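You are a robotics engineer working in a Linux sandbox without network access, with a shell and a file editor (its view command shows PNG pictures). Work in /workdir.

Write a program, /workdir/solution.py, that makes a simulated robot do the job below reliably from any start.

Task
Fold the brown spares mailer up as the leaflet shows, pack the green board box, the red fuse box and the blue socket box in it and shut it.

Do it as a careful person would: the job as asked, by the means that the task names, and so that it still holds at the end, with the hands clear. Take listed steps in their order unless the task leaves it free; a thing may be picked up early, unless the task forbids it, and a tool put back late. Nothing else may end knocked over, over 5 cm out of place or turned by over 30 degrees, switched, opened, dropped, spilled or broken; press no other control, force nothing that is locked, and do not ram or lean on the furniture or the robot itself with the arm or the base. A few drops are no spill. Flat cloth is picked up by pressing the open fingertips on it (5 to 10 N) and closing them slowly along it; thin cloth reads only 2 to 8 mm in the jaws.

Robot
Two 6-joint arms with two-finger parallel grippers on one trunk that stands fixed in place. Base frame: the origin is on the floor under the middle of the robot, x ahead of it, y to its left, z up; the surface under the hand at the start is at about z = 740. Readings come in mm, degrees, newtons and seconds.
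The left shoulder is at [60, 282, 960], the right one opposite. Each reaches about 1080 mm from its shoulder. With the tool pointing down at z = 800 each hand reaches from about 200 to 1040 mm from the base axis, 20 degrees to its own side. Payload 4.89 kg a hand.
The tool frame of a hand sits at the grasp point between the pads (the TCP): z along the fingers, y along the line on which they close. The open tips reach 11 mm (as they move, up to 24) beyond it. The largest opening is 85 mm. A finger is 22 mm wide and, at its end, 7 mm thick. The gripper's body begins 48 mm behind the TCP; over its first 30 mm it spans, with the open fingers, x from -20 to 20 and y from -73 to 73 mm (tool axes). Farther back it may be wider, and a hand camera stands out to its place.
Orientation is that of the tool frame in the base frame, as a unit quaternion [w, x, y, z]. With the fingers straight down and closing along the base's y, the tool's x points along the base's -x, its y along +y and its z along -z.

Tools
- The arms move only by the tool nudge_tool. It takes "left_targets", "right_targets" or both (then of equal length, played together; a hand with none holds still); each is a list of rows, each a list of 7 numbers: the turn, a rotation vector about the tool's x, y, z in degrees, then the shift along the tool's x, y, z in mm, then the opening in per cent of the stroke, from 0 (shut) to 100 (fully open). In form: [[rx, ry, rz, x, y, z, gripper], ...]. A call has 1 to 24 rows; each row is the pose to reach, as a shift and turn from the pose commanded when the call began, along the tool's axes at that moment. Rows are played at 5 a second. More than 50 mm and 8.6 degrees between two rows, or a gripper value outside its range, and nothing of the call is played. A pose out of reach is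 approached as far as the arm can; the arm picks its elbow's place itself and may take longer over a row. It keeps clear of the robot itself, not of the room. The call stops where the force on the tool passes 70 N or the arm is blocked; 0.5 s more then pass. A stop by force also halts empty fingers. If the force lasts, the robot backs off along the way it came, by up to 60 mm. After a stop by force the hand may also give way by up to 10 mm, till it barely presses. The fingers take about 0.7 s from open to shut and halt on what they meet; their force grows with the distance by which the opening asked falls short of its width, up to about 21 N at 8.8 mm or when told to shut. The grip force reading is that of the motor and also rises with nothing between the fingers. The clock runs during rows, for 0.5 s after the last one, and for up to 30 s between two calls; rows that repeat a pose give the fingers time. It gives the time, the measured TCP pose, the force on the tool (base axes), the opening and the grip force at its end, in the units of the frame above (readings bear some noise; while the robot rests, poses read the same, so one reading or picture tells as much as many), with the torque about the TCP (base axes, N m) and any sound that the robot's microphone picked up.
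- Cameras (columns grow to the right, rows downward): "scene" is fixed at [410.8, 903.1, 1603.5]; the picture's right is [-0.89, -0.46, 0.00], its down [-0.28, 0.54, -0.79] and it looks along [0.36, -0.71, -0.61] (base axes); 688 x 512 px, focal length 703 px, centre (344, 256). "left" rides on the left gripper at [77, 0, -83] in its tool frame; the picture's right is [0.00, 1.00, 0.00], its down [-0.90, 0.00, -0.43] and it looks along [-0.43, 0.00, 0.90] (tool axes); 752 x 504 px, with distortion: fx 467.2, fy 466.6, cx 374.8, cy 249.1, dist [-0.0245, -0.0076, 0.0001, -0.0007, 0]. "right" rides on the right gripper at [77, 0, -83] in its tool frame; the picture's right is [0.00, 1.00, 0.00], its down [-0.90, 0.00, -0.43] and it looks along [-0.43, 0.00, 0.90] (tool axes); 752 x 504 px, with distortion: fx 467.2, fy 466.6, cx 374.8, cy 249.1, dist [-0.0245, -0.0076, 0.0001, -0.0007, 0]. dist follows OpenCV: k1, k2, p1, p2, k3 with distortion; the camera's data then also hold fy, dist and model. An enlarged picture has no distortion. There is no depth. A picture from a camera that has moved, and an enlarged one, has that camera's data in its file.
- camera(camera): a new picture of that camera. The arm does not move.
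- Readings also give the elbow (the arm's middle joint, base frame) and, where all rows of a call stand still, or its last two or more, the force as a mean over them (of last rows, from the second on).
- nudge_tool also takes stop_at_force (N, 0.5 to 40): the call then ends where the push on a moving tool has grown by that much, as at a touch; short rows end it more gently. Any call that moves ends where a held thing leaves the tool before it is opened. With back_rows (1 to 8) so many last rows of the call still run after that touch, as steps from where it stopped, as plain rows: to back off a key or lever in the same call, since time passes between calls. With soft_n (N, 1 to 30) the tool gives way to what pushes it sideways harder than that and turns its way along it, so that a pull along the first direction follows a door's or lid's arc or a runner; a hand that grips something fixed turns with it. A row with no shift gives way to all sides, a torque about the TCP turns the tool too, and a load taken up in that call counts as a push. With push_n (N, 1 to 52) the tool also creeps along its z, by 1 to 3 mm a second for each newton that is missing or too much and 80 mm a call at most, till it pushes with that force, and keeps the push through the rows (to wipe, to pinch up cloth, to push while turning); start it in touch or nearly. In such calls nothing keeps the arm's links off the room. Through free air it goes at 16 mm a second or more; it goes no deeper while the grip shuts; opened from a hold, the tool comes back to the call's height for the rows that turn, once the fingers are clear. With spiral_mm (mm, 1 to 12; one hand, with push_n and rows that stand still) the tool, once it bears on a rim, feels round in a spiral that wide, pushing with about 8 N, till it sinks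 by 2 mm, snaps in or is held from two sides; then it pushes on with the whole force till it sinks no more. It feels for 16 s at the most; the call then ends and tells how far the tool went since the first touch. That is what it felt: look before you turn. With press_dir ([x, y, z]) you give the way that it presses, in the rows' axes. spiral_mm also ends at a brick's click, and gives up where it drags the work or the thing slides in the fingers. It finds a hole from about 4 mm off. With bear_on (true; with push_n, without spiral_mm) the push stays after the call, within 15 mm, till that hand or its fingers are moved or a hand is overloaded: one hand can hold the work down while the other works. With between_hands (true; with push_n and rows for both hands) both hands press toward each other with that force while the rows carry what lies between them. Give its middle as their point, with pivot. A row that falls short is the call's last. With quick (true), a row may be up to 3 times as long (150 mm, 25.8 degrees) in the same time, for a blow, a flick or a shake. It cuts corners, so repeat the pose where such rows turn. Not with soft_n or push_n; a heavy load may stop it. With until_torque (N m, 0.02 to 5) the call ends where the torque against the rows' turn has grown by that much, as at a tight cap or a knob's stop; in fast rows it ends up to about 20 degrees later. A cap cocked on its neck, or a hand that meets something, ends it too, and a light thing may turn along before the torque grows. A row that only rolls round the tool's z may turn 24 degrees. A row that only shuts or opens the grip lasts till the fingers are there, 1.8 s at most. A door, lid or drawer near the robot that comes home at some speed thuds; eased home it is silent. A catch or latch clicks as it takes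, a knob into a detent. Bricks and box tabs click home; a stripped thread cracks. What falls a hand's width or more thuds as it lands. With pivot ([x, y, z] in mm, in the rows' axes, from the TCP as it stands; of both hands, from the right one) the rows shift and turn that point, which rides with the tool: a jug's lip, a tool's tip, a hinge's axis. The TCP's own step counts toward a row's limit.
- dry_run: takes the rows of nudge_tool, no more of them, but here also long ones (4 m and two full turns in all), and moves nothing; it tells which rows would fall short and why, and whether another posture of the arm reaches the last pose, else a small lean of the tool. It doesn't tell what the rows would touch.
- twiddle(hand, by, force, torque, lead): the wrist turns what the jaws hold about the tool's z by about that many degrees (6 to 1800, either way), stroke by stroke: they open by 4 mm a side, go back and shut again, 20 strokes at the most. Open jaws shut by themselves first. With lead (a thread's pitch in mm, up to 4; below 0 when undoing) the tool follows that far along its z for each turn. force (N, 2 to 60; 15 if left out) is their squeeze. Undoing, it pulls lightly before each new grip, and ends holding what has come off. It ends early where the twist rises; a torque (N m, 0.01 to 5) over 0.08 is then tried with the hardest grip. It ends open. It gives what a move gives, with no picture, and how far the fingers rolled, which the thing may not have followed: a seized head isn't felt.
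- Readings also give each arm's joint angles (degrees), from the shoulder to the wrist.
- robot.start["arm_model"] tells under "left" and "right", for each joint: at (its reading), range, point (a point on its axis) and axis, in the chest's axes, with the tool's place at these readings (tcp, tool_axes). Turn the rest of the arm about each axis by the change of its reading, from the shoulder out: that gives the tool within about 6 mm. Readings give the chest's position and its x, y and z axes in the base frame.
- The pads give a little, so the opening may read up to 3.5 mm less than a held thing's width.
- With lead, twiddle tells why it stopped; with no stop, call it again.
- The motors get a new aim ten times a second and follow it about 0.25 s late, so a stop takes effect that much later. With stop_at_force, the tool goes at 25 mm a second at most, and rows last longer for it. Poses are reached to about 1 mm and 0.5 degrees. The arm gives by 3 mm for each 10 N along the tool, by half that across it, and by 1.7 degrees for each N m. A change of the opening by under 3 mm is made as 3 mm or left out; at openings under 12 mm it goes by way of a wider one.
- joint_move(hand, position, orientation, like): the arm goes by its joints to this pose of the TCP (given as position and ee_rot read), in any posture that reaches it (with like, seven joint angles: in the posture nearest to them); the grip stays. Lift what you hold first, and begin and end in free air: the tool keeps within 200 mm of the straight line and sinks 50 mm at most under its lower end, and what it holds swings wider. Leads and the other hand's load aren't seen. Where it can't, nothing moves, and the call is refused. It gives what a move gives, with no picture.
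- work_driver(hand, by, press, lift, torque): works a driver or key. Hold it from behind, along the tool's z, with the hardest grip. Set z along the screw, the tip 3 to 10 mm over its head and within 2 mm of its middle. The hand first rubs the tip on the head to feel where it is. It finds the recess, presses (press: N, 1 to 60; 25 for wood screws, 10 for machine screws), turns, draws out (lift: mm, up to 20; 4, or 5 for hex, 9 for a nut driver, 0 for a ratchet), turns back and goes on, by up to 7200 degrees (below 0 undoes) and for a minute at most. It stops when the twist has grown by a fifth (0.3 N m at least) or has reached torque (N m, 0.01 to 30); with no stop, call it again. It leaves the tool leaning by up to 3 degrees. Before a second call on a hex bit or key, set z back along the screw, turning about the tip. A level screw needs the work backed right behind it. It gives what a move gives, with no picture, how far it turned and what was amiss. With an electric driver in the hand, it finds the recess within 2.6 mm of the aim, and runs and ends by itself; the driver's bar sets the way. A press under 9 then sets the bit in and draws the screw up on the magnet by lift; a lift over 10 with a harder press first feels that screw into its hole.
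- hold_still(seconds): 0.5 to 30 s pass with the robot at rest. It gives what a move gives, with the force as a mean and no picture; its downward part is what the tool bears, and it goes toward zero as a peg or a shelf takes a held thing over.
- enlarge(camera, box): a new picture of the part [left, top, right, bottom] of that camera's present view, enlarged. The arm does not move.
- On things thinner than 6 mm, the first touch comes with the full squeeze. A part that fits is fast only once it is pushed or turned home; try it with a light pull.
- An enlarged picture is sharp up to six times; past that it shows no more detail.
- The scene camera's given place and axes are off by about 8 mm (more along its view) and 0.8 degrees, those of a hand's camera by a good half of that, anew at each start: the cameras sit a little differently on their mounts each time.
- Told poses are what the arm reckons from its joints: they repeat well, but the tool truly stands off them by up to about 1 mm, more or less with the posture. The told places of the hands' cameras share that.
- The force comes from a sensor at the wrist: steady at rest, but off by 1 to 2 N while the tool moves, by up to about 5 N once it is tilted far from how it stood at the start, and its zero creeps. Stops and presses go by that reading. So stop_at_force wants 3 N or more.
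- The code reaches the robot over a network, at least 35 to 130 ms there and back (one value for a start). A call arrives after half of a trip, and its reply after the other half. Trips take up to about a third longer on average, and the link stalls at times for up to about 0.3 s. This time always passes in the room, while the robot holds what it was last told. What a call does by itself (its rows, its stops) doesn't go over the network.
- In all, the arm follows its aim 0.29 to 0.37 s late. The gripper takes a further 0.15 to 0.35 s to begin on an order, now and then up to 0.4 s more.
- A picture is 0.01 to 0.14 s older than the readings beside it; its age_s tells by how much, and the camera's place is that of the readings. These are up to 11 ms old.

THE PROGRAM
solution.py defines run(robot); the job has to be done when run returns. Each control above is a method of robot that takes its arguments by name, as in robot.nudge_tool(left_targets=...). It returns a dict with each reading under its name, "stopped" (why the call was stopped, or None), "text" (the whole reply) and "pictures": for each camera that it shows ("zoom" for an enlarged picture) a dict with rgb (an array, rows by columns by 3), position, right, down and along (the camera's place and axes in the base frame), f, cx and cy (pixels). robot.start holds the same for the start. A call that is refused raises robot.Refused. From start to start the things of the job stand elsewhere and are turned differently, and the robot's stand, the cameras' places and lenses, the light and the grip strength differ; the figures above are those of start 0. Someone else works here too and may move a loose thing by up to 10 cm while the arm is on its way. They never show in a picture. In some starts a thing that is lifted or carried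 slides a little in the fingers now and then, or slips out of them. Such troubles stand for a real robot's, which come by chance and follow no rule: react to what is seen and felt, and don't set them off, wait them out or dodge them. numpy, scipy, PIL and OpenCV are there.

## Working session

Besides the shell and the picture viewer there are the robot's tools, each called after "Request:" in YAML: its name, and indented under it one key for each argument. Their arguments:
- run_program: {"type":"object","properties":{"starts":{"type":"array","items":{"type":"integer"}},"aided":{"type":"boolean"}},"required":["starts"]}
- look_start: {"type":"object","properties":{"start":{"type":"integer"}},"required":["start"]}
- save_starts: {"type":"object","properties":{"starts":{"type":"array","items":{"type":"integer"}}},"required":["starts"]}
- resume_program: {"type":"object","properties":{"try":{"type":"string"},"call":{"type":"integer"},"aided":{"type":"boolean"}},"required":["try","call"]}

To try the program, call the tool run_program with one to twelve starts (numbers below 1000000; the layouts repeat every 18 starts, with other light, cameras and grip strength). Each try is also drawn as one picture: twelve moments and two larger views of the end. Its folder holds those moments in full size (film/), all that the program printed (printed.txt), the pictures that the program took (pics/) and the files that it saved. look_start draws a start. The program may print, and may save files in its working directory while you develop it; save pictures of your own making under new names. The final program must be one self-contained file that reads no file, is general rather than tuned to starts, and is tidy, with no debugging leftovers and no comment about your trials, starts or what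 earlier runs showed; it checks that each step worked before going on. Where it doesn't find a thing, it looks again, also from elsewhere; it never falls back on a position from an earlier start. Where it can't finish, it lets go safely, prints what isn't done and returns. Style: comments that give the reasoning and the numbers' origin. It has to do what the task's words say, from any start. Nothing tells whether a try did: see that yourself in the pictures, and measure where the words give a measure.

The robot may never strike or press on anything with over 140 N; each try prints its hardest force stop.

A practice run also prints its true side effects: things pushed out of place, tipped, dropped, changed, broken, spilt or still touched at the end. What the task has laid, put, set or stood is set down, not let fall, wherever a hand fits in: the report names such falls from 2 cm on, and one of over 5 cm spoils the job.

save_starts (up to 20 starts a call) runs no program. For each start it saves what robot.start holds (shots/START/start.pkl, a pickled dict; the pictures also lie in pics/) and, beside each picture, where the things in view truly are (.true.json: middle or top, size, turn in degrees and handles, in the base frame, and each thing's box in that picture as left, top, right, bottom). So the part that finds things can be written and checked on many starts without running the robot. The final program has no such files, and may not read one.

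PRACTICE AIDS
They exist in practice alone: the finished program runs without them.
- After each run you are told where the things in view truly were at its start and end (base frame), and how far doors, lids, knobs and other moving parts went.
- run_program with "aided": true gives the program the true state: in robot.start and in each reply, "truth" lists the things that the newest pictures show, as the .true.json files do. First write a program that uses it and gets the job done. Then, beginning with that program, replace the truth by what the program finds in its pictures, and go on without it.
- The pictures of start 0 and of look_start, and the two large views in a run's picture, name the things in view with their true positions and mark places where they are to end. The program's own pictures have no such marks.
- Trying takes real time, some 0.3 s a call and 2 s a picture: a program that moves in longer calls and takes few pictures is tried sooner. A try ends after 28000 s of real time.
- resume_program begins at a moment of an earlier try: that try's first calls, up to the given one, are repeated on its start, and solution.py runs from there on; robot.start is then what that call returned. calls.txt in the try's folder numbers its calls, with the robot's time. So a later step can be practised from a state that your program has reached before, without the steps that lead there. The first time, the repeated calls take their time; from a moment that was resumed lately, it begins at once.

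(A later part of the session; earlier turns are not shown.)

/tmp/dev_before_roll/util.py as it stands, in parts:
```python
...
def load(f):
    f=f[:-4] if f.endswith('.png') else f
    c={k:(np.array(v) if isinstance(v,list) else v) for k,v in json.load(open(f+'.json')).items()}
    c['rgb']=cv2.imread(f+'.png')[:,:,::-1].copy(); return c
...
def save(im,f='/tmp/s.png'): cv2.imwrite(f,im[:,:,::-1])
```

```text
truly, at the end (base frame, mm): brown spares mailer left wall top middle [705.0, 92.0, 803.0], turned to 81.8 degrees (shut 90.0, open 0.0); brown spares mailer right wall top middle [707.0, -88.0, 803.0], turned to 80.8 degrees (shut 90.0, open 0.0); brown spares mailer left lid wing middle [706.0, 82.0, 778.0], turned to 97.1 degrees (shut 90.0, open 0.0); brown spares mailer right lid wing middle [708.0, -77.0, 778.0], turned to 97.5 degrees (shut 90.0, open 0.0); brown spares mailer left outer wall middle [705.0, 96.0, 772.0], turned to 89.6 degrees (shut 90.0, open 0.0); brown spares mailer right outer wall middle [707.0, -91.0, 772.0], turned to 89.6 degrees (shut 90.0, open 0.0); brown spares mailer right inner wall middle [707.0, -84.0, 774.0], turned to 98.4 degrees (shut 90.0, open 0.0); brown spares mailer left inner wall middle [705.0, 89.0, 773.0], turned to 97.4 degrees (shut 90.0, open 0.0); brown spares mailer lid middle [707.0, 2.0, 800.0], turned to 91.3 degrees (shut 90.0, open 0.0); brown spares mailer front wall middle [652.0, 2.0, 772.0], turned to 89.2 degrees (shut 90.0, open 0.0); brown spares mailer tuck flap middle [655.0, 2.0, 771.0], turned to 88.3 degrees (shut 90.0, open 0.0); brown spares mailer back wall middle [760.0, 3.0, 772.0], turned to 91.2 degrees (shut 90.0, open 0.0)
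truly, parts that move: brown spares mailer left inner wall turns from 90 (shut) to 0 (open) degrees: 0 at the start, 0 to 109 on the way, 97.4 at the end; brown spares mailer left wall top turns from 90 (shut) to 0 (open) degrees: 0 at the start, 0 to 99.7 on the way, 81.8 at the end; brown spares mailer left outer wall turns from 90 (shut) to 0 (open) degrees: -0 at the start, -0 to 90.4 on the way, 89.6 at the end; brown spares mailer left front ear turns from 90 (shut) to 0 (open) degrees: -0 at the start, -0 to 150.4 on the way, 89.5 at the end; brown spares mailer left back ear turns from 90 (shut) to 0 (open) degrees: 0 at the start, -1.2 to 143.8 on the way, 89.5 at the end; brown spares mailer front wall turns from 90 (shut) to 0 (open) degrees: -0 at the start, -0.2 to 133.9 on the way, 89.2 at the end; brown spares mailer left lid wing turns from 90 (shut) to 0 (open) degrees: 0 at the start, 0 to 163.5 on the way, 97.1 at the end; brown spares mailer right front ear turns from 90 (shut) to 0 (open) degrees: -0 at the start, -0 to 152.2 on the way, 89.5 at the end
The mailer is folded, packed and shut.

start 306: the program ran to its end; ended at 601 s after 265 calls; force stops 0; side effects: none; picture: runs/064_start306/film.png
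truly, at the start (base frame, mm): brown spares mailer middle [733.0, 28.0, 741.0], turned -97.0 degrees; green board box middle [936.0, 244.0, 748.0], turned 158.0 degrees; brown spares mailer inside top [737.0, 27.0, 743.0], turned -97.0 degrees; red fuse box middle [762.0, -258.0, 748.0], turned -60.0 degrees; blue socket box middle [898.0, -198.0, 748.0], turned -15.0 degrees; brown spares mailer left front ear middle [665.0, 151.0, 741.0], turned to -0.0 degrees (shut 90.0, open 0.0); brown spares mailer right inner wall middle [709.0, -162.0, 741.0], turned to 0.0 degrees (shut 90.0, open 0.0); brown spares mailer right wall top middle [713.0, -129.0, 741.0], turned to 0.0 degrees (shut 90.0, open 0.0); brown spares mailer left wall top middle [753.0, 184.0, 741.0], turned to 0.0 degrees (shut 90.0, open 0.0); brown spares mailer left outer wall middle [749.0, 151.0, 741.0], turned to -0.0 degrees (shut 90.0, open 0.0); brown spares mailer left inner wall middle [758.0, 217.0, 741.0], turned to 0.0 degrees (shut 90.0, open 0.0); brown spares mailer right outer wall middle [718.0, -96.0, 741.0], turned to -0.0 degrees (shut 90.0, open 0.0); brown spares mailer front wall middle [650.0, 38.0, 741.0], turned to 0.0 degrees (shut 90.0, open 0.0); brown spares mailer right front ear middle [637.0, -75.0, 741.0], turned to -0.0 degrees (shut 90.0, open 0.0); brown spares mailer right back ear middle [801.0, -96.0, 741.0], turned to 0.0 degrees (shut 90.0, open 0.0); brown spares mailer left back ear middle [830.0, 130.0, 741.0], turned to 0.0 degrees (shut 90.0, open 0.0)
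truly, at the end (base frame, mm): brown spares mailer right wall top middle [659.0, -91.0, 803.0], turned to 80.8 degrees (shut 90.0, open 0.0); brown spares mailer left wall top middle [658.0, 89.0, 803.0], turned to 82.0 degrees (shut 90.0, open 0.0); brown spares mailer left lid wing middle [659.0, 78.0, 778.0], turned to 96.8 degrees (shut 90.0, open 0.0); brown spares mailer right lid wing middle [659.0, -80.0, 778.0], turned to 97.4 degrees (shut 90.0, open 0.0); brown spares mailer left outer wall middle [658.0, 93.0, 772.0], turned to 89.6 degrees (shut 90.0, open 0.0); brown spares mailer right outer wall middle [659.0, -94.0, 772.0], turned to 89.6 degrees (shut 90.0, open 0.0); brown spares mailer right inner wall middle [659.0, -87.0, 774.0], turned to 98.4 degrees (shut 90.0, open 0.0); brown spares mailer left inner wall middle [658.0, 85.0, 773.0], turned to 97.3 degrees (shut 90.0, open 0.0); brown spares mailer lid middle [659.0, -1.0, 800.0], turned to 91.3 degrees (shut 90.0, open 0.0); brown spares mailer front wall middle [604.0, -1.0, 772.0], turned to 89.2 degrees (shut 90.0, open 0.0); brown spares mailer tuck flap middle [607.0, -1.0, 771.0], turned to 88.2 degrees (shut 90.0, open 0.0); brown spares mailer back wall middle [712.0, -1.0, 772.0], turned to 91.2 degrees (shut 90.0, open 0.0)
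truly, parts that move: brown spares mailer left front ear turns from 90 (shut) to 0 (open) degrees: -0 at the start, -0 to 153.4 on the way, 89.5 at the end; brown spares mailer right inner wall turns from 90 (shut) to 0 (open) degrees: 0 at the start, 0 to 107.3 on the way, 98.4 at the end; brown spares mailer right wall top turns from 90 (shut) to 0 (open) degrees: 0 at the start, -0.4 to 99.3 on the way, 80.8 at the end; brown spares mailer left wall top turns from 90 (shut) to 0 (open) degrees: 0 at the start, 0 to 98.8 on the way, 82 at the end; brown spares mailer left outer wall turns from 90 (shut) to 0 (open) degrees: -0 at the start, -0 to 90.4 on the way, 89.6 at the end; brown spares mailer left inner wall turns from 90 (shut) to 0 (open) degrees: 0 at the start, 0 to 108.8 on the way, 97.3 at the end; brown spares mailer right outer wall turns from 90 (shut) to 0 (open) degrees: -0 at the start, -0 to 90.2 on the way, 89.6 at the end; brown spares mailer front wall turns from 90 (shut) to 0 (open) degrees: 0 at the start, -0.2 to 132.9 on the way, 89.2 at the end
The mailer is folded, packed and shut.

start 307: the program ran to its end; ended at 697 s after 297 calls; force stops 0; side effects: none; picture: runs/064_start307/film.png
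truly, at the start (base frame, mm): brown spares mailer middle [819.0, 4.0, 741.0], turned 64.0 degrees; green board box middle [960.0, 376.0, 748.0], turned -15.0 degrees; brown spares mailer inside top [816.0, 5.0, 743.0], turned 64.0 degrees; red fuse box middle [876.0, -273.0, 748.0], turned 96.0 degrees; blue socket box middle [1006.0, -285.0, 748.0], turned -73.0 degrees; brown spares mailer right lid wing middle [715.0, 171.0, 741.0], turned to 0.0 degrees (shut 90.0, open 0.0); brown spares mailer tuck flap middle [598.0, 113.0, 741.0], turned to -0.0 degrees (shut 90.0, open 0.0); brown spares mailer lid middle [669.0, 78.0, 741.0], turned to -0.0 degrees (shut 90.0, open 0.0); brown spares mailer right back ear middle [795.0, 142.0, 741.0], turned to 0.0 degrees (shut 90.0, open 0.0); brown spares mailer left inner wall middle [735.0, -168.0, 741.0], turned to 0.0 degrees (shut 90.0, open 0.0); brown spares mailer left wall top middle [749.0, -138.0, 741.0], turned to 0.0 degrees (shut 90.0, open 0.0); brown spares mailer back wall middle [743.0, 41.0, 741.0], turned to -0.0 degrees (shut 90.0, open 0.0); brown spares mailer left back ear middle [694.0, -62.0, 741.0], turned to 0.0 degrees (shut 90.0, open 0.0); brown spares mailer left outer wall middle [764.0, -108.0, 741.0], turned to -0.0 degrees (shut 90.0, open 0.0); brown spares mailer left lid wing middle [623.0, -16.0, 741.0], turned to 0.0 degrees (shut 90.0, open 0.0); brown spares mailer right inner wall middle [904.0, 175.0, 741.0], turned to 0.0 degrees (shut 90.0, open 0.0)
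truly, at the end (base frame, mm): brown spares mailer middle [656.0, -2.0, 741.0], turned -89.0 degrees; brown spares mailer right wall top middle [657.0, -93.0, 803.0], turned to 80.3 degrees (shut 90.0, open 0.0); brown spares mailer left wall top middle [655.0, 88.0, 803.0], turned to 81.9 degrees (shut 90.0, open 0.0); brown spares mailer right lid wing middle [658.0, -81.0, 778.0], turned to 97.3 degrees (shut 90.0, open 0.0); brown spares mailer left lid wing middle [656.0, 77.0, 778.0], turned to 97.7 degrees (shut 90.0, open 0.0); brown spares mailer right outer wall middle [657.0, -96.0, 772.0], turned to 89.6 degrees (shut 90.0, open 0.0); brown spares mailer left outer wall middle [655.0, 91.0, 772.0], turned to 89.6 degrees (shut 90.0, open 0.0); brown spares mailer right inner wall middle [657.0, -89.0, 774.0], turned to 99.0 degrees (shut 90.0, open 0.0); brown spares mailer left inner wall middle [655.0, 84.0, 773.0], turned to 97.4 degrees (shut 90.0, open 0.0); brown spares mailer lid middle [656.0, -2.0, 800.0], turned to 91.4 degrees (shut 90.0, open 0.0); brown spares mailer front wall middle [601.0, -3.0, 772.0], turned to 89.3 degrees (shut 90.0, open 0.0); brown spares mailer tuck flap middle [604.0, -3.0, 771.0], turned to 88.2 degrees (shut 90.0, open 0.0); brown spares mailer back wall middle [709.0, -2.0, 772.0], turned to 91.1 degrees (shut 90.0, open 0.0)
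truly, parts that move: brown spares mailer right lid wing turns from 90 (shut) to 0 (open) degrees: 0 at the start, 0 to 163.6 on the way, 97.3 at the end; brown spares mailer tuck flap turns from 90 (shut) to 0 (open) degrees: -0 at the start, -0 to 112.9 on the way, 88.2 at the end; brown spares mailer lid turns from 90 (shut) to 0 (open) degrees: -0 at the start, -1.4 to 91.4 on the way, 91.4 at the end; brown spares mailer right back ear turns from 90 (shut) to 0 (open) degrees: 0 at the start, -5.3 to 142.3 on the way, 89.5 at the end; brown spares mailer left inner wall turns from 90 (shut) to 0 (open) degrees: 0 at the start, 0 to 109.5 on the way, 97.4 at the end; brown spares mailer left wall top turns from 90 (shut) to 0 (open) degrees: 0 at the start, 0 to 98.3 on the way, 81.9 at the end; brown spares mailer back wall turns from 90 (shut) to 0 (open) degrees: -0 at the start, -0.4 to 91.3 on the way, 91.1 at the end; brown spares mailer left back ear turns from 90 (shut) to 0 (open) degrees: 0 at the start, -1.2 to 145.1 on the way, 89.5 at the end
The mailer is folded, packed and shut.

start 308: the program ran to its end; ended at 726 s after 306 calls; force stops 0; side effects: none; picture: runs/064_start308/film.png
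truly, at the start (base frame, mm): brown spares mailer middle [860.0, 87.0, 741.0], turned 97.0 degrees; green board box middle [985.0, 328.0, 748.0], turned -1.0 degrees; brown spares mailer inside top [856.0, 87.0, 743.0], turned 97.0 degrees; red fuse box middle [761.0, -225.0, 748.0], turned 147.0 degrees; blue socket box middle [850.0, -287.0, 748.0], turned -143.0 degrees; brown spares mailer right lid wing middle [682.0, 172.0, 741.0], turned to 0.0 degrees (shut 90.0, open 0.0); brown spares mailer tuck flap middle [615.0, 59.0, 741.0], turned to -0.0 degrees (shut 90.0, open 0.0); brown spares mailer lid middle [694.0, 68.0, 741.0], turned to -0.0 degrees (shut 90.0, open 0.0); brown spares mailer right back ear middle [765.0, 191.0, 741.0], turned to 0.0 degrees (shut 90.0, open 0.0); brown spares mailer left lid wing middle [706.0, -36.0, 741.0], turned to 0.0 degrees (shut 90.0, open 0.0); brown spares mailer back wall middle [776.0, 78.0, 741.0], turned to -0.0 degrees (shut 90.0, open 0.0); brown spares mailer left back ear middle [791.0, -35.0, 741.0], turned to 0.0 degrees (shut 90.0, open 0.0); brown spares mailer left inner wall middle [882.0, -103.0, 741.0], turned to 0.0 degrees (shut 90.0, open 0.0); brown spares mailer right inner wall middle [839.0, 277.0, 741.0], turned to 0.0 degrees (shut 90.0, open 0.0); brown spares mailer right wall top middle [842.0, 244.0, 741.0], turned to 0.0 degrees (shut 90.0, open 0.0); brown spares mailer right outer wall middle [846.0, 210.0, 741.0], turned to -0.0 degrees (shut 90.0, open 0.0)
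truly, at the end (base frame, mm): brown spares mailer left wall top middle [647.0, 148.0, 803.0], turned to 81.4 degrees (shut 90.0, open 0.0); brown spares mailer right wall top middle [650.0, -33.0, 803.0], turned to 81.6 degrees (shut 90.0, open 0.0); brown spares mailer left lid wing middle [648.0, 137.0, 778.0], turned to 97.0 degrees (shut 90.0, open 0.0); brown spares mailer right lid wing middle [651.0, -22.0, 778.0], turned to 96.9 degrees (shut 90.0, open 0.0); brown spares mailer left outer wall middle [647.0, 151.0, 772.0], turned to 89.6 degrees (shut 90.0, open 0.0); brown spares mailer right outer wall middle [650.0, -36.0, 772.0], turned to 89.6 degrees (shut 90.0, open 0.0); brown spares mailer left inner wall middle [647.0, 144.0, 774.0], turned to 97.9 degrees (shut 90.0, open 0.0); brown spares mailer right inner wall middle [650.0, -29.0, 774.0], turned to 97.7 degrees (shut 90.0, open 0.0); brown spares mailer lid middle [649.0, 57.0, 800.0], turned to 91.4 degrees (shut 90.0, open 0.0); brown spares mailer back wall middle [702.0, 58.0, 772.0], turned to 91.1 degrees (shut 90.0, open 0.0); brown spares mailer front wall middle [594.0, 57.0, 772.0], turned to 89.3 degrees (shut 90.0, open 0.0); brown spares mailer tuck flap middle [597.0, 57.0, 771.0], turned to 88.1 degrees (shut 90.0, open 0.0)
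truly, parts that move: brown spares mailer right lid wing turns from 90 (shut) to 0 (open) degrees: 0 at the start, 0 to 163.5 on the way, 96.9 at the end; brown spares mailer tuck flap turns from 90 (shut) to 0 (open) degrees: -0 at the start, -0 to 116.1 on the way, 88.1 at the end; brown spares mailer lid turns from 90 (shut) to 0 (open) degrees: -0 at the start, -0.6 to 91.4 on the way, 91.4 at the end; brown spares mailer right back ear turns from 90 (shut) to 0 (open) degrees: 0 at the start, -1.2 to 145.1 on the way, 89.5 at the end; brown spares mailer left lid wing turns from 90 (shut) to 0 (open) degrees: 0 at the start, 0 to 163.5 on the way, 97 at the end; brown spares mailer back wall turns from 90 (shut) to 0 (open) degrees: -0 at the start, -0.3 to 91.3 on the way, 91.1 at the end; brown spares mailer left back ear turns from 90 (shut) to 0 (open) degrees: 0 at the start, -5.2 to 143.1 on the way, 89.5 at the end; brown spares mailer left inner wall turns from 90 (shut) to 0 (open) degrees: 0 at the start, 0 to 108.8 on the way, 97.9 at the end
The mailer is folded, packed and shut.

start 309: the program ran to its end; ended at 632 s after 272 calls; force stops 0; side effects: none; picture: runs/064_start309/film.png
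truly, at the start (base frame, mm): brown spares mailer middle [719.0, 18.0, 741.0], turned -112.0 degrees; green board box middle [835.0, 382.0, 748.0], turned -151.0 degrees; brown spares mailer inside top [722.0, 17.0, 743.0], turned -112.0 degrees; red fuse box middle [815.0, -275.0, 748.0], turned -133.0 degrees; blue socket box middle [921.0, -327.0, 748.0], turned -154.0 degrees; brown spares mailer left front ear middle [684.0, 155.0, 741.0], turned to -0.0 degrees (shut 90.0, open 0.0); brown spares mailer left inner wall middle [790.0, 196.0, 741.0], turned to 0.0 degrees (shut 90.0, open 0.0); brown spares mailer left wall top middle [777.0, 165.0, 741.0], turned to 0.0 degrees (shut 90.0, open 0.0); brown spares mailer left outer wall middle [765.0, 133.0, 741.0], turned to -0.0 degrees (shut 90.0, open 0.0); brown spares mailer front wall middle [640.0, 50.0, 741.0], turned to 0.0 degrees (shut 90.0, open 0.0); brown spares mailer right inner wall middle [648.0, -159.0, 741.0], turned to 0.0 degrees (shut 90.0, open 0.0); brown spares mailer right wall top middle [660.0, -128.0, 741.0], turned to 0.0 degrees (shut 90.0, open 0.0); brown spares mailer right front ear middle [599.0, -56.0, 741.0], turned to -0.0 degrees (shut 90.0, open 0.0); brown spares mailer right outer wall middle [673.0, -97.0, 741.0], turned to -0.0 degrees (shut 90.0, open 0.0); brown spares mailer left back ear middle [838.0, 93.0, 741.0], turned to 0.0 degrees (shut 90.0, open 0.0); brown spares mailer right back ear middle [754.0, -118.0, 741.0], turned to 0.0 degrees (shut 90.0, open 0.0)
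truly, at the end (base frame, mm): brown spares mailer right wall top middle [658.0, -97.0, 803.0], turned to 80.4 degrees (shut 90.0, open 0.0); brown spares mailer left wall top middle [657.0, 83.0, 803.0], turned to 80.9 degrees (shut 90.0, open 0.0); brown spares mailer right lid wing middle [659.0, -87.0, 778.0], turned to 95.7 degrees (shut 90.0, open 0.0); brown spares mailer right outer wall middle [658.0, -100.0, 772.0], turned to 89.6 degrees (shut 90.0, open 0.0); brown spares mailer right inner wall middle [658.0, -93.0, 774.0], turned to 98.9 degrees (shut 90.0, open 0.0); brown spares mailer left lid wing middle [658.0, 72.0, 778.0], turned to 98.0 degrees (shut 90.0, open 0.0); brown spares mailer left outer wall middle [657.0, 87.0, 772.0], turned to 89.6 degrees (shut 90.0, open 0.0); brown spares mailer left inner wall middle [657.0, 80.0, 774.0], turned to 98.4 degrees (shut 90.0, open 0.0); brown spares mailer lid middle [658.0, -7.0, 800.0], turned to 91.3 degrees (shut 90.0, open 0.0); brown spares mailer front wall middle [603.0, -7.0, 772.0], turned to 89.3 degrees (shut 90.0, open 0.0); brown spares mailer tuck flap middle [606.0, -7.0, 771.0], turned to 88.2 degrees (shut 90.0, open 0.0); brown spares mailer back wall middle [711.0, -7.0, 772.0], turned to 91.1 degrees (shut 90.0, open 0.0)
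truly, parts that move: brown spares mailer left front ear turns from 90 (shut) to 0 (open) degrees: -0 at the start, -0.1 to 151.8 on the way, 89.5 at the end; brown spares mailer left inner wall turns from 90 (shut) to 0 (open) degrees: 0 at the start, -0.2 to 109.2 on the way, 98.4 at the end; brown spares mailer left wall top turns from 90 (shut) to 0 (open) degrees: 0 at the start, -0.2 to 99.4 on the way, 80.9 at the end; brown spares mailer left outer wall turns from 90 (shut) to 0 (open) degrees: -0 at the start, -0 to 90.4 on the way, 89.6 at the end; brown spares mailer front wall turns from 90 (shut) to 0 (open) degrees: 0 at the start, -0.3 to 133.3 on the way, 89.3 at the end; brown spares mailer right inner wall turns from 90 (shut) to 0 (open) degrees: 0 at the start, 0 to 108.8 on the way, 98.9 at the end; brown spares mailer right wall top turns from 90 (shut) to 0 (open) degrees: 0 at the start, -0.8 to 98.9 on the way, 80.4 at the end; brown spares mailer right front ear turns from 90 (shut) to 0 (open) degrees: -0 at the start, -0 to 152.4 on the way, 89.5 at the end
The mailer is folded, packed and shut.

start 317: the program ran to its end; ended at 679 s after 297 calls; force stops 0; side effects: none; picture: runs/064_start317/film.png
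truly, at the start (base frame, mm): brown spares mailer middle [777.0, -24.0, 741.0], turned 3.0 degrees; green board box middle [1028.0, 339.0, 748.0], turned 79.0 degrees; brown spares mailer inside top [777.0, -20.0, 743.0], turned 3.0 degrees; red fuse box middle [875.0, -185.0, 748.0], turned -163.0 degrees; blue socket box middle [941.0, -356.0, 748.0], turned -41.0 degrees; brown spares mailer left lid wing middle [664.0, 139.0, 741.0], turned to 0.0 degrees (shut 90.0, open 0.0); brown spares mailer left back ear middle [659.0, 54.0, 741.0], turned to 0.0 degrees (shut 90.0, open 0.0); brown spares mailer left front ear middle [668.0, -112.0, 741.0], turned to -0.0 degrees (shut 90.0, open 0.0); brown spares mailer lid middle [769.0, 144.0, 741.0], turned to -0.0 degrees (shut 90.0, open 0.0); brown spares mailer tuck flap middle [765.0, 223.0, 741.0], turned to -0.0 degrees (shut 90.0, open 0.0); brown spares mailer left wall top middle [620.0, -32.0, 741.0], turned to -0.0 degrees (shut 90.0, open 0.0); brown spares mailer left inner wall middle [586.0, -33.0, 741.0], turned to -0.0 degrees (shut 90.0, open 0.0); brown spares mailer back wall middle [773.0, 61.0, 741.0], turned to -0.0 degrees (shut 90.0, open 0.0); brown spares mailer left outer wall middle [653.0, -30.0, 741.0], turned to -0.0 degrees (shut 90.0, open 0.0); brown spares mailer right lid wing middle [873.0, 149.0, 741.0], turned to 0.0 degrees (shut 90.0, open 0.0); brown spares mailer front wall middle [782.0, -108.0, 741.0], turned to 0.0 degrees (shut 90.0, open 0.0)
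truly, at the end (base frame, mm): brown spares mailer right wall top middle [660.0, -93.0, 803.0], turned to 80.7 degrees (shut 90.0, open 0.0); brown spares mailer left wall top middle [659.0, 88.0, 803.0], turned to 81.7 degrees (shut 90.0, open 0.0); brown spares mailer right lid wing middle [660.0, -82.0, 778.0], turned to 96.1 degrees (shut 90.0, open 0.0); brown spares mailer right outer wall middle [660.0, -96.0, 772.0], turned to 89.6 degrees (shut 90.0, open 0.0); brown spares mailer right inner wall middle [660.0, -89.0, 774.0], turned to 98.5 degrees (shut 90.0, open 0.0); brown spares mailer left lid wing middle [660.0, 76.0, 778.0], turned to 98.2 degrees (shut 90.0, open 0.0); brown spares mailer left outer wall middle [659.0, 91.0, 772.0], turned to 89.6 degrees (shut 90.0, open 0.0); brown spares mailer left inner wall middle [659.0, 84.0, 774.0], turned to 97.6 degrees (shut 90.0, open 0.0); brown spares mailer lid middle [659.0, -2.0, 800.0], turned to 91.3 degrees (shut 90.0, open 0.0); brown spares mailer front wall middle [605.0, -3.0, 772.0], turned to 89.2 degrees (shut 90.0, open 0.0); brown spares mailer tuck flap middle [608.0, -3.0, 771.0], turned to 88.3 degrees (shut 90.0, open 0.0); brown spares mailer back wall middle [712.0, -2.0, 772.0], turned to 91.2 degrees (shut 90.0, open 0.0)
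truly, parts that move: brown spares mailer left lid wing turns from 90 (shut) to 0 (open) degrees: 0 at the start, 0 to 164.9 on the way, 98.2 at the end; brown spares mailer left back ear turns from 90 (shut) to 0 (open) degrees: 0 at the start, -1.1 to 147.3 on the way, 89.5 at the end; brown spares mailer left front ear turns from 90 (shut) to 0 (open) degrees: -0 at the start, -0 to 150.4 on the way, 89.5 at the end; brown spares mailer lid turns from 90 (shut) to 0 (open) degrees: -0 at the start, -0.5 to 91.3 on the way, 91.3 at the end; brown spares mailer tuck flap turns from 90 (shut) to 0 (open) degrees: -0 at the start, -0 to 115.9 on the way, 88.3 at the end; brown spares mailer left wall top turns from 90 (shut) to 0 (open) degrees: -0 at the start, -0 to 98.3 on the way, 81.7 at the end; brown spares mailer left inner wall turns from 90 (shut) to 0 (open) degrees: -0 at the start, -0 to 109 on the way, 97.6 at the end; brown spares mailer back wall turns from 90 (shut) to 0 (open) degrees: -0 at the start, -0.4 to 91.3 on the way, 91.2 at the end
The mailer is folded, packed and shut.

start 316: the program ran to its end; ended at 643 s after 280 calls; force stops 0; side effects: none; picture: runs/064_start316/film.png
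truly, at the start (base frame, mm): brown spares mailer middle [762.0, -92.0, 741.0], turned -98.0 degrees; green board box middle [920.0, 238.0, 748.0], turned 76.0 degrees; brown spares mailer inside top [766.0, -93.0, 743.0], turned -98.0 degrees; red fuse box middle [923.0, -313.0, 748.0], turned -18.0 degrees; blue socket box middle [1046.0, -281.0, 748.0], turned -49.0 degrees; brown spares mailer right inner wall middle [735.0, -281.0, 741.0], turned to 0.0 degrees (shut 90.0, open 0.0); brown spares mailer right wall top middle [740.0, -248.0, 741.0], turned to 0.0 degrees (shut 90.0, open 0.0); brown spares mailer right front ear middle [664.0, -193.0, 741.0], turned to -0.0 degrees (shut 90.0, open 0.0); brown spares mailer right outer wall middle [744.0, -215.0, 741.0], turned to -0.0 degrees (shut 90.0, open 0.0); brown spares mailer left front ear middle [696.0, 32.0, 741.0], turned to -0.0 degrees (shut 90.0, open 0.0); brown spares mailer right back ear middle [828.0, -216.0, 741.0], turned to 0.0 degrees (shut 90.0, open 0.0); brown spares mailer left inner wall middle [789.0, 97.0, 741.0], turned to 0.0 degrees (shut 90.0, open 0.0); brown spares mailer left wall top middle [784.0, 64.0, 741.0], turned to 0.0 degrees (shut 90.0, open 0.0); brown spares mailer front wall middle [678.0, -80.0, 741.0], turned to 0.0 degrees (shut 90.0, open 0.0); brown spares mailer left outer wall middle [779.0, 31.0, 741.0], turned to -0.0 degrees (shut 90.0, open 0.0); brown spares mailer right lid wing middle [913.0, -219.0, 741.0], turned to 0.0 degrees (shut 90.0, open 0.0)
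truly, at the end (base frame, mm): brown spares mailer left wall top middle [705.0, 90.0, 803.0], turned to 81.6 degrees (shut 90.0, open 0.0); brown spares mailer right wall top middle [701.0, -90.0, 803.0], turned to 81.3 degrees (shut 90.0, open 0.0); brown spares mailer left lid wing middle [706.0, 80.0, 778.0], turned to 95.2 degrees (shut 90.0, open 0.0); brown spares mailer right lid wing middle [702.0, -80.0, 778.0], turned to 95.2 degrees (shut 90.0, open 0.0); brown spares mailer left outer wall middle [705.0, 94.0, 772.0], turned to 89.6 degrees (shut 90.0, open 0.0); brown spares mailer right outer wall middle [701.0, -93.0, 772.0], turned to 89.6 degrees (shut 90.0, open 0.0); brown spares mailer left inner wall middle [705.0, 87.0, 774.0], turned to 97.7 degrees (shut 90.0, open 0.0); brown spares mailer right inner wall middle [701.0, -86.0, 774.0], turned to 97.9 degrees (shut 90.0, open 0.0); brown spares mailer lid middle [703.0, 0.0, 800.0], turned to 91.3 degrees (shut 90.0, open 0.0); brown spares mailer front wall middle [649.0, 1.0, 772.0], turned to 89.2 degrees (shut 90.0, open 0.0); brown spares mailer tuck flap middle [652.0, 1.0, 771.0], turned to 88.3 degrees (shut 90.0, open 0.0); brown spares mailer back wall middle [756.0, -1.0, 772.0], turned to 91.2 degrees (shut 90.0, open 0.0)
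truly, parts that move: brown spares mailer right inner wall turns from 90 (shut) to 0 (open) degrees: 0 at the start, 0 to 108.7 on the way, 97.9 at the end; brown spares mailer right wall top turns from 90 (shut) to 0 (open) degrees: 0 at the start, 0 to 99.7 on the way, 81.3 at the end; brown spares mailer right front ear turns from 90 (shut) to 0 (open) degrees: -0 at the start, -0 to 151.9 on the way, 89.5 at the end; brown spares mailer right outer wall turns from 90 (shut) to 0 (open) degrees: -0 at the start, -0 to 90.4 on the way, 89.6 at the end; brown spares mailer left front ear turns from 90 (shut) to 0 (open) degrees: -0 at the start, -0 to 152.4 on the way, 89.5 at the end; brown spares mailer right back ear turns from 90 (shut) to 0 (open) degrees: 0 at the start, -1.2 to 142.2 on the way, 89.5 at the end; brown spares mailer left inner wall turns from 90 (shut) to 0 (open) degrees: 0 at the start, 0 to 109 on the way, 97.7 at the end; brown spares mailer left wall top turns from 90 (shut) to 0 (open) degrees: 0 at the start, -0.3 to 99.7 on the way, 81.6 at the end
The mailer is folded, packed and shut.
```

```bash
cd /workdir; ls runs/064_start300/pics | tail -24 | tr '\n' ' '; cat > dev/inside.py <<'P'
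import sys,glob,json,os,numpy as np
from PIL import Image,ImageDraw
ds=sorted(glob.glob('/workdir/runs/%s_*'%sys.argv[1])); tiles=[]
for d in ds:
    calls=[l.split() for l in open(d+'/calls.txt')]
    js=sorted(glob.glob(d+'/pics/*right.json'),key=lambda f:int(os.path.basename(f).split('_')[0]))
    # last right picture taken from straight above the mailer
    def above(f):
        c=json.load(open(f)); p=c['position']; return abs(p[2]-1104)<12 and abs(p[1])<190
    f=[f for f in js if above(f)][-1]
    a=Image.open(f.replace('.json','.png')).crop((206,170,546,420)).resize((230,170))
    b=Image.open(js[-1].replace('.json','.png')).crop((256,50,496,290)).resize((170,170))
    t=Image.new('RGB',(400,170)); t.paste(a,(0,0)); t.paste(b,(230,0)); ImageDraw.Draw(t).text((3,2),d[-3:],fill=(255,255,0)); tiles.append(t)
S=Image.new('RGB',(1200,170*((len(tiles)+2)//3)))
for i,t in enumerate(tiles): S.paste(t,(400*(i%3),170*(i//3)))
S.save('/tmp/inside_%s.png'%sys.argv[1])
P
python3 dev/inside.py 064
```

```text
259_right.json 259_right.png 262_right.json 262_right.png 267_right.json 267_right.png 279_left.json 279_left.png 280_right.json 280_right.png 283_right.json 283_right.png 296_left.json 296_left.png 297_right.json 297_right.png 308_left.json 308_left.png 309_right.json 309_right.png 341_left.json 341_left.png 342_right.json 342_right.png 
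```

View /tmp/inside_064.png

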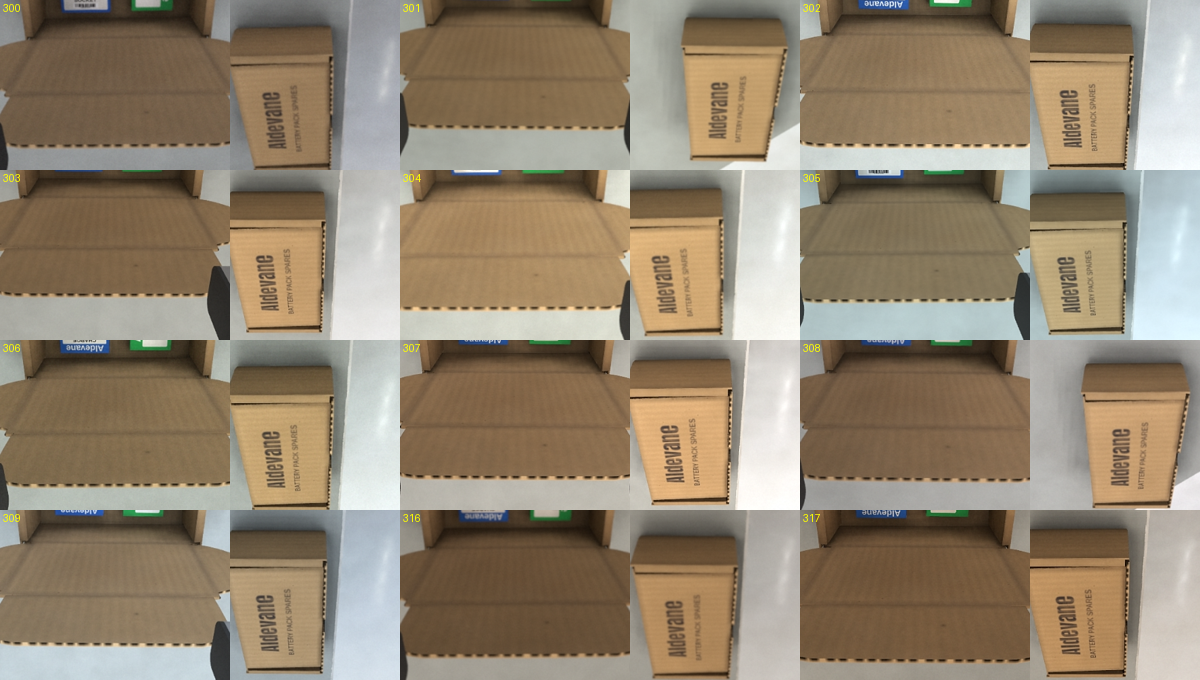

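```bash
cd /workdir; sed -i 's/crop((206,170,546,420))/crop((226,10,526,232))/; s/crop((256,50,496,290))/crop((226,50,506,330))/' dev/inside.py; python3 dev/inside.py 064
```

```text
(no output)
```

View /tmp/inside_064.png

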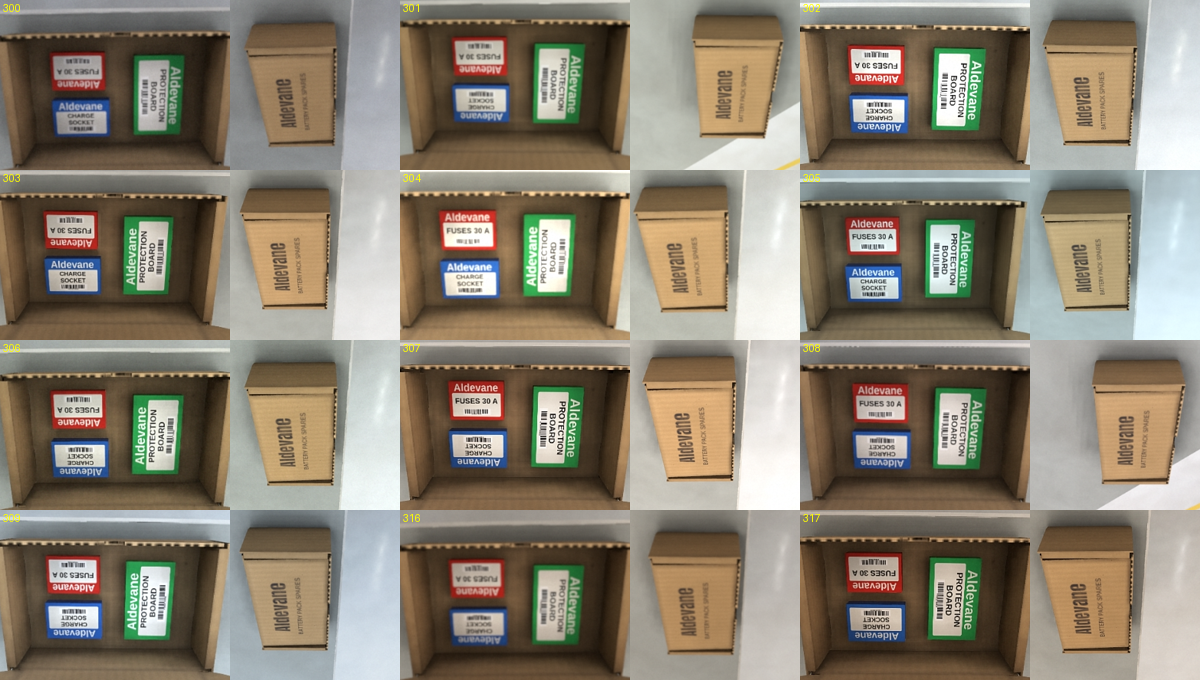

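```bash
cd /workdir; cmp solution.py dev/final_v2.py && echo same
```

```text
same
```

Request:
run_program:
  starts: [310,311,312,313,314,315,5006,7021,9043,12352,20007,31337]
  aided: false

```text
start 310: the program ran to its end; ended at 507 s after 179 calls; force stops 0; side effects: none; picture: runs/065_start310/film.png
truly, at the start (base frame, mm): brown spares mailer middle [728.0, -108.0, 741.0], turned -91.0 degrees; green board box middle [811.0, 345.0, 748.0], turned -120.0 degrees; brown spares mailer inside top [732.0, -108.0, 743.0], turned -91.0 degrees; red fuse box middle [915.0, -387.0, 748.0], turned 154.0 degrees; blue socket box middle [957.0, -276.0, 748.0], turned -110.0 degrees; brown spares mailer right inner wall middle [725.0, -299.0, 741.0], turned to 0.0 degrees (shut 90.0, open 0.0); brown spares mailer right wall top middle [726.0, -266.0, 741.0], turned to 0.0 degrees (shut 90.0, open 0.0); brown spares mailer right outer wall middle [726.0, -232.0, 741.0], turned to -0.0 degrees (shut 90.0, open 0.0); brown spares mailer right front ear middle [643.0, -220.0, 741.0], turned to -0.0 degrees (shut 90.0, open 0.0); brown spares mailer right back ear middle [809.0, -223.0, 741.0], turned to 0.0 degrees (shut 90.0, open 0.0); brown spares mailer right lid wing middle [894.0, -215.0, 741.0], turned to 0.0 degrees (shut 90.0, open 0.0); brown spares mailer front wall middle [644.0, -107.0, 741.0], turned to -0.0 degrees (shut 90.0, open 0.0); brown spares mailer back wall middle [813.0, -109.0, 741.0], turned to -0.0 degrees (shut 90.0, open 0.0); brown spares mailer left front ear middle [646.0, 7.0, 741.0], turned to -0.0 degrees (shut 90.0, open 0.0); brown spares mailer left inner wall middle [731.0, 83.0, 741.0],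 turned to 0.0 degrees (shut 90.0, open 0.0); brown spares mailer left wall top middle [730.0, 50.0, 741.0], turned to 0.0 degrees (shut 90.0, open 0.0)
truly, at the end (base frame, mm): brown spares mailer middle [649.0, -5.0, 741.0], turned -90.0 degrees; green board box middle [811.0, 345.0, 748.0], turned -120.0 degrees; brown spares mailer inside top [653.0, -5.0, 743.0], turned -90.0 degrees; red fuse box middle [915.0, -387.0, 748.0], turned 154.0 degrees; blue socket box middle [957.0, -276.0, 748.0], turned -110.0 degrees; brown spares mailer left lid wing middle [704.0, 100.0, 855.0], turned to 0.0 degrees (shut 90.0, open 0.0); brown spares mailer right lid wing middle [705.0, -109.0, 855.0], turned to 0.0 degrees (shut 90.0, open 0.0); brown spares mailer tuck flap middle [705.0, -5.0, 934.0], turned to 1.3 degrees (shut 90.0, open 0.0); brown spares mailer right inner wall middle [649.0, -109.0, 813.0], turned to 33.6 degrees (shut 90.0, open 0.0); brown spares mailer left wall top middle [649.0, 85.0, 803.0], turned to 81.7 degrees (shut 90.0, open 0.0); brown spares mailer lid middle [705.0, -5.0, 855.0], turned to 0.3 degrees (shut 90.0, open 0.0); brown spares mailer right wall top middle [649.0, -135.0, 793.0], turned to 58.8 degrees (shut 90.0, open 0.0); brown spares mailer left inner wall middle [649.0, 81.0, 774.0], turned to 97.6 degrees (shut 90.0, open 0.0); brown spares mailer left outer wall middle [649.0, 89.0, 772.0], turned to 89.6 degrees (shut 90.0, open 0.0); brown spares mailer left front ear middle [617.0, 85.0, 771.0], turned to 89.5 degrees (shut 90.0, open 0.0); brown spares mailer right front ear middle [618.0, -96.0, 771.0], turned to 88.2 degrees (shut 90.0, open 0.0)
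truly, parts that move: brown spares mailer right inner wall turns from 90 (shut) to 0 (open) degrees: 0 at the start, 0 to 58.6 on the way, 33.6 at the end; brown spares mailer right wall top turns from 90 (shut) to 0 (open) degrees: 0 at the start, -0.3 to 98.9 on the way, 58.8 at the end; brown spares mailer right outer wall turns from 90 (shut) to 0 (open) degrees: -0 at the start, -0 to 90.6 on the way, 90.4 at the end; brown spares mailer right front ear turns from 90 (shut) to 0 (open) degrees: -0 at the start, -0 to 153.3 on the way, 88.2 at the end; brown spares mailer right back ear turns from 90 (shut) to 0 (open) degrees: 0 at the start, -5.3 to 141.1 on the way, 90 at the end; brown spares mailer right lid wing turns from 90 (shut) to 0 (open) degrees: 0 at the start, 0 to 0 on the way, 0 at the end; brown spares mailer front wall turns from 90 (shut) to 0 (open) degrees: -0 at the start, -0.2 to 133.1 on the way, 87.9 at the end; brown spares mailer back wall turns from 90 (shut) to 0 (open) degrees: -0 at the start, -0.3 to 89.5 on the way, 89 at the end
Stopped: the right wall's tabs do not click into their slots.  Not done: locking the side walls, packing the boxes, turning the wings in, shutting the lid

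start 311: the program ran to its end; ended at 680 s after 302 calls; force stops 0; side effects: none; picture: runs/065_start311/film.png
truly, at the start (base frame, mm): brown spares mailer middle [721.0, 104.0, 741.0], turned -122.0 degrees; green board box middle [937.0, 351.0, 748.0], turned -3.0 degrees; brown spares mailer inside top [725.0, 101.0, 743.0], turned -122.0 degrees; red fuse box middle [764.0, -249.0, 748.0], turned -36.0 degrees; blue socket box middle [1020.0, -225.0, 748.0], turned 158.0 degrees; brown spares mailer front wall middle [650.0, 149.0, 741.0], turned to 0.0 degrees (shut 90.0, open 0.0); brown spares mailer left front ear middle [712.0, 244.0, 741.0], turned to -0.0 degrees (shut 90.0, open 0.0); brown spares mailer right front ear middle [590.0, 52.0, 741.0], turned to -0.0 degrees (shut 90.0, open 0.0); brown spares mailer left outer wall middle [787.0, 208.0, 741.0], turned to -0.0 degrees (shut 90.0, open 0.0); brown spares mailer left wall top middle [805.0, 237.0, 741.0], turned to 0.0 degrees (shut 90.0, open 0.0); brown spares mailer right outer wall middle [655.0, -1.0, 741.0], turned to -0.0 degrees (shut 90.0, open 0.0); brown spares mailer left inner wall middle [823.0, 265.0, 741.0], turned to 0.0 degrees (shut 90.0, open 0.0); brown spares mailer right wall top middle [637.0, -30.0, 741.0], turned to 0.0 degrees (shut 90.0, open 0.0); brown spares mailer back wall middle [793.0, 58.0, 741.0], turned to -0.0 degrees (shut 90.0, open 0.0); brown spares mailer left back ear middle [852.0, 155.0, 741.0], turned to 0.0 degrees (shut 90.0, open 0.0); brown spares mailer right inner wall middle [619.0, -58.0, 741.0], turned to 0.0 degrees (shut 90.0, open 0.0)
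truly, at the end (base frame, mm): brown spares mailer right wall top middle [660.0, -85.0, 803.0], turned to 80.4 degrees (shut 90.0, open 0.0); brown spares mailer left wall top middle [659.0, 95.0, 803.0], turned to 81.6 degrees (shut 90.0, open 0.0); brown spares mailer right lid wing middle [661.0, -74.0, 778.0], turned to 97.3 degrees (shut 90.0, open 0.0); brown spares mailer left lid wing middle [660.0, 84.0, 778.0], turned to 96.9 degrees (shut 90.0, open 0.0); brown spares mailer right outer wall middle [660.0, -89.0, 772.0], turned to 89.6 degrees (shut 90.0, open 0.0); brown spares mailer left outer wall middle [659.0, 98.0, 772.0], turned to 89.6 degrees (shut 90.0, open 0.0); brown spares mailer right inner wall middle [660.0, -82.0, 774.0], turned to 98.8 degrees (shut 90.0, open 0.0); brown spares mailer left inner wall middle [659.0, 91.0, 774.0], turned to 97.6 degrees (shut 90.0, open 0.0); brown spares mailer lid middle [660.0, 5.0, 800.0], turned to 91.3 degrees (shut 90.0, open 0.0); brown spares mailer front wall middle [605.0, 5.0, 772.0], turned to 89.2 degrees (shut 90.0, open 0.0); brown spares mailer tuck flap middle [608.0, 5.0, 771.0], turned to 88.3 degrees (shut 90.0, open 0.0); brown spares mailer back wall middle [713.0, 5.0, 772.0], turned to 91.2 degrees (shut 90.0, open 0.0)
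truly, parts that move: brown spares mailer front wall turns from 90 (shut) to 0 (open) degrees: 0 at the start, -0.2 to 134.5 on the way, 89.2 at the end; brown spares mailer left front ear turns from 90 (shut) to 0 (open) degrees: -0 at the start, -0.5 to 150.4 on the way, 89.5 at the end; brown spares mailer right front ear turns from 90 (shut) to 0 (open) degrees: -0 at the start, -0.5 to 153.1 on the way, 89.5 at the end; brown spares mailer left outer wall turns from 90 (shut) to 0 (open) degrees: -0 at the start, -0 to 90.4 on the way, 89.6 at the end; brown spares mailer left wall top turns from 90 (shut) to 0 (open) degrees: 0 at the start, 0 to 98.7 on the way, 81.6 at the end; brown spares mailer right outer wall turns from 90 (shut) to 0 (open) degrees: -0 at the start, -0 to 90 on the way, 89.6 at the end; brown spares mailer left inner wall turns from 90 (shut) to 0 (open) degrees: 0 at the start, 0 to 109 on the way, 97.6 at the end; brown spares mailer right wall top turns from 90 (shut) to 0 (open) degrees: 0 at the start, -0.6 to 99.1 on the way, 80.4 at the end
The mailer is folded, packed and shut.

start 312: the program ran to its end; ended at 689 s after 292 calls; force stops 0; side effects: none; picture: runs/065_start312/film.png
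truly, at the start (base frame, mm): brown spares mailer middle [741.0, 87.0, 741.0], turned 141.0 degrees; green board box middle [837.0, 374.0, 748.0], turned 86.0 degrees; brown spares mailer inside top [739.0, 84.0, 743.0], turned 141.0 degrees; red fuse box middle [788.0, -162.0, 748.0], turned 104.0 degrees; blue socket box middle [835.0, -269.0, 748.0], turned -100.0 degrees; brown spares mailer right wall top middle [619.0, 187.0, 741.0], turned to 0.0 degrees (shut 90.0, open 0.0); brown spares mailer right inner wall middle [593.0, 208.0, 741.0], turned to 0.0 degrees (shut 90.0, open 0.0); brown spares mailer right front ear middle [705.0, 224.0, 741.0], turned to -0.0 degrees (shut 90.0, open 0.0); brown spares mailer right outer wall middle [645.0, 166.0, 741.0], turned to -0.0 degrees (shut 90.0, open 0.0); brown spares mailer right back ear middle [600.0, 95.0, 741.0], turned to 0.0 degrees (shut 90.0, open 0.0); brown spares mailer front wall middle [794.0, 153.0, 741.0], turned to 0.0 degrees (shut 90.0, open 0.0); brown spares mailer tuck flap middle [585.0, -104.0, 741.0], turned to -0.0 degrees (shut 90.0, open 0.0); brown spares mailer back wall middle [688.0, 22.0, 741.0], turned to -0.0 degrees (shut 90.0, open 0.0); brown spares mailer right lid wing middle [554.0, 23.0, 741.0], turned to 0.0 degrees (shut 90.0, open 0.0); brown spares mailer left lid wing middle [716.0, -109.0, 741.0], turned to 0.0 degrees (shut 90.0, open 0.0); brown spares mailer lid middle [635.0, -42.0, 741.0], turned to -0.0 degrees (shut 90.0, open 0.0)
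truly, at the end (base frame, mm): brown spares mailer right wall top middle [655.0, -96.0, 803.0], turned to 81.1 degrees (shut 90.0, open 0.0); brown spares mailer left wall top middle [657.0, 85.0, 803.0], turned to 81.8 degrees (shut 90.0, open 0.0); brown spares mailer right lid wing middle [656.0, -84.0, 778.0], turned to 98.5 degrees (shut 90.0, open 0.0); brown spares mailer left lid wing middle [657.0, 74.0, 778.0], turned to 96.2 degrees (shut 90.0, open 0.0); brown spares mailer right outer wall middle [655.0, -99.0, 772.0], turned to 89.6 degrees (shut 90.0, open 0.0); brown spares mailer left outer wall middle [657.0, 88.0, 772.0], turned to 89.6 degrees (shut 90.0, open 0.0); brown spares mailer right inner wall middle [655.0, -92.0, 774.0], turned to 98.2 degrees (shut 90.0, open 0.0); brown spares mailer left inner wall middle [657.0, 81.0, 774.0], turned to 97.5 degrees (shut 90.0, open 0.0); brown spares mailer lid middle [656.0, -6.0, 800.0], turned to 91.3 degrees (shut 90.0, open 0.0); brown spares mailer front wall middle [601.0, -5.0, 772.0], turned to 89.2 degrees (shut 90.0, open 0.0); brown spares mailer tuck flap middle [604.0, -5.0, 771.0], turned to 88.3 degrees (shut 90.0, open 0.0); brown spares mailer back wall middle [709.0, -6.0, 772.0], turned to 91.2 degrees (shut 90.0, open 0.0)
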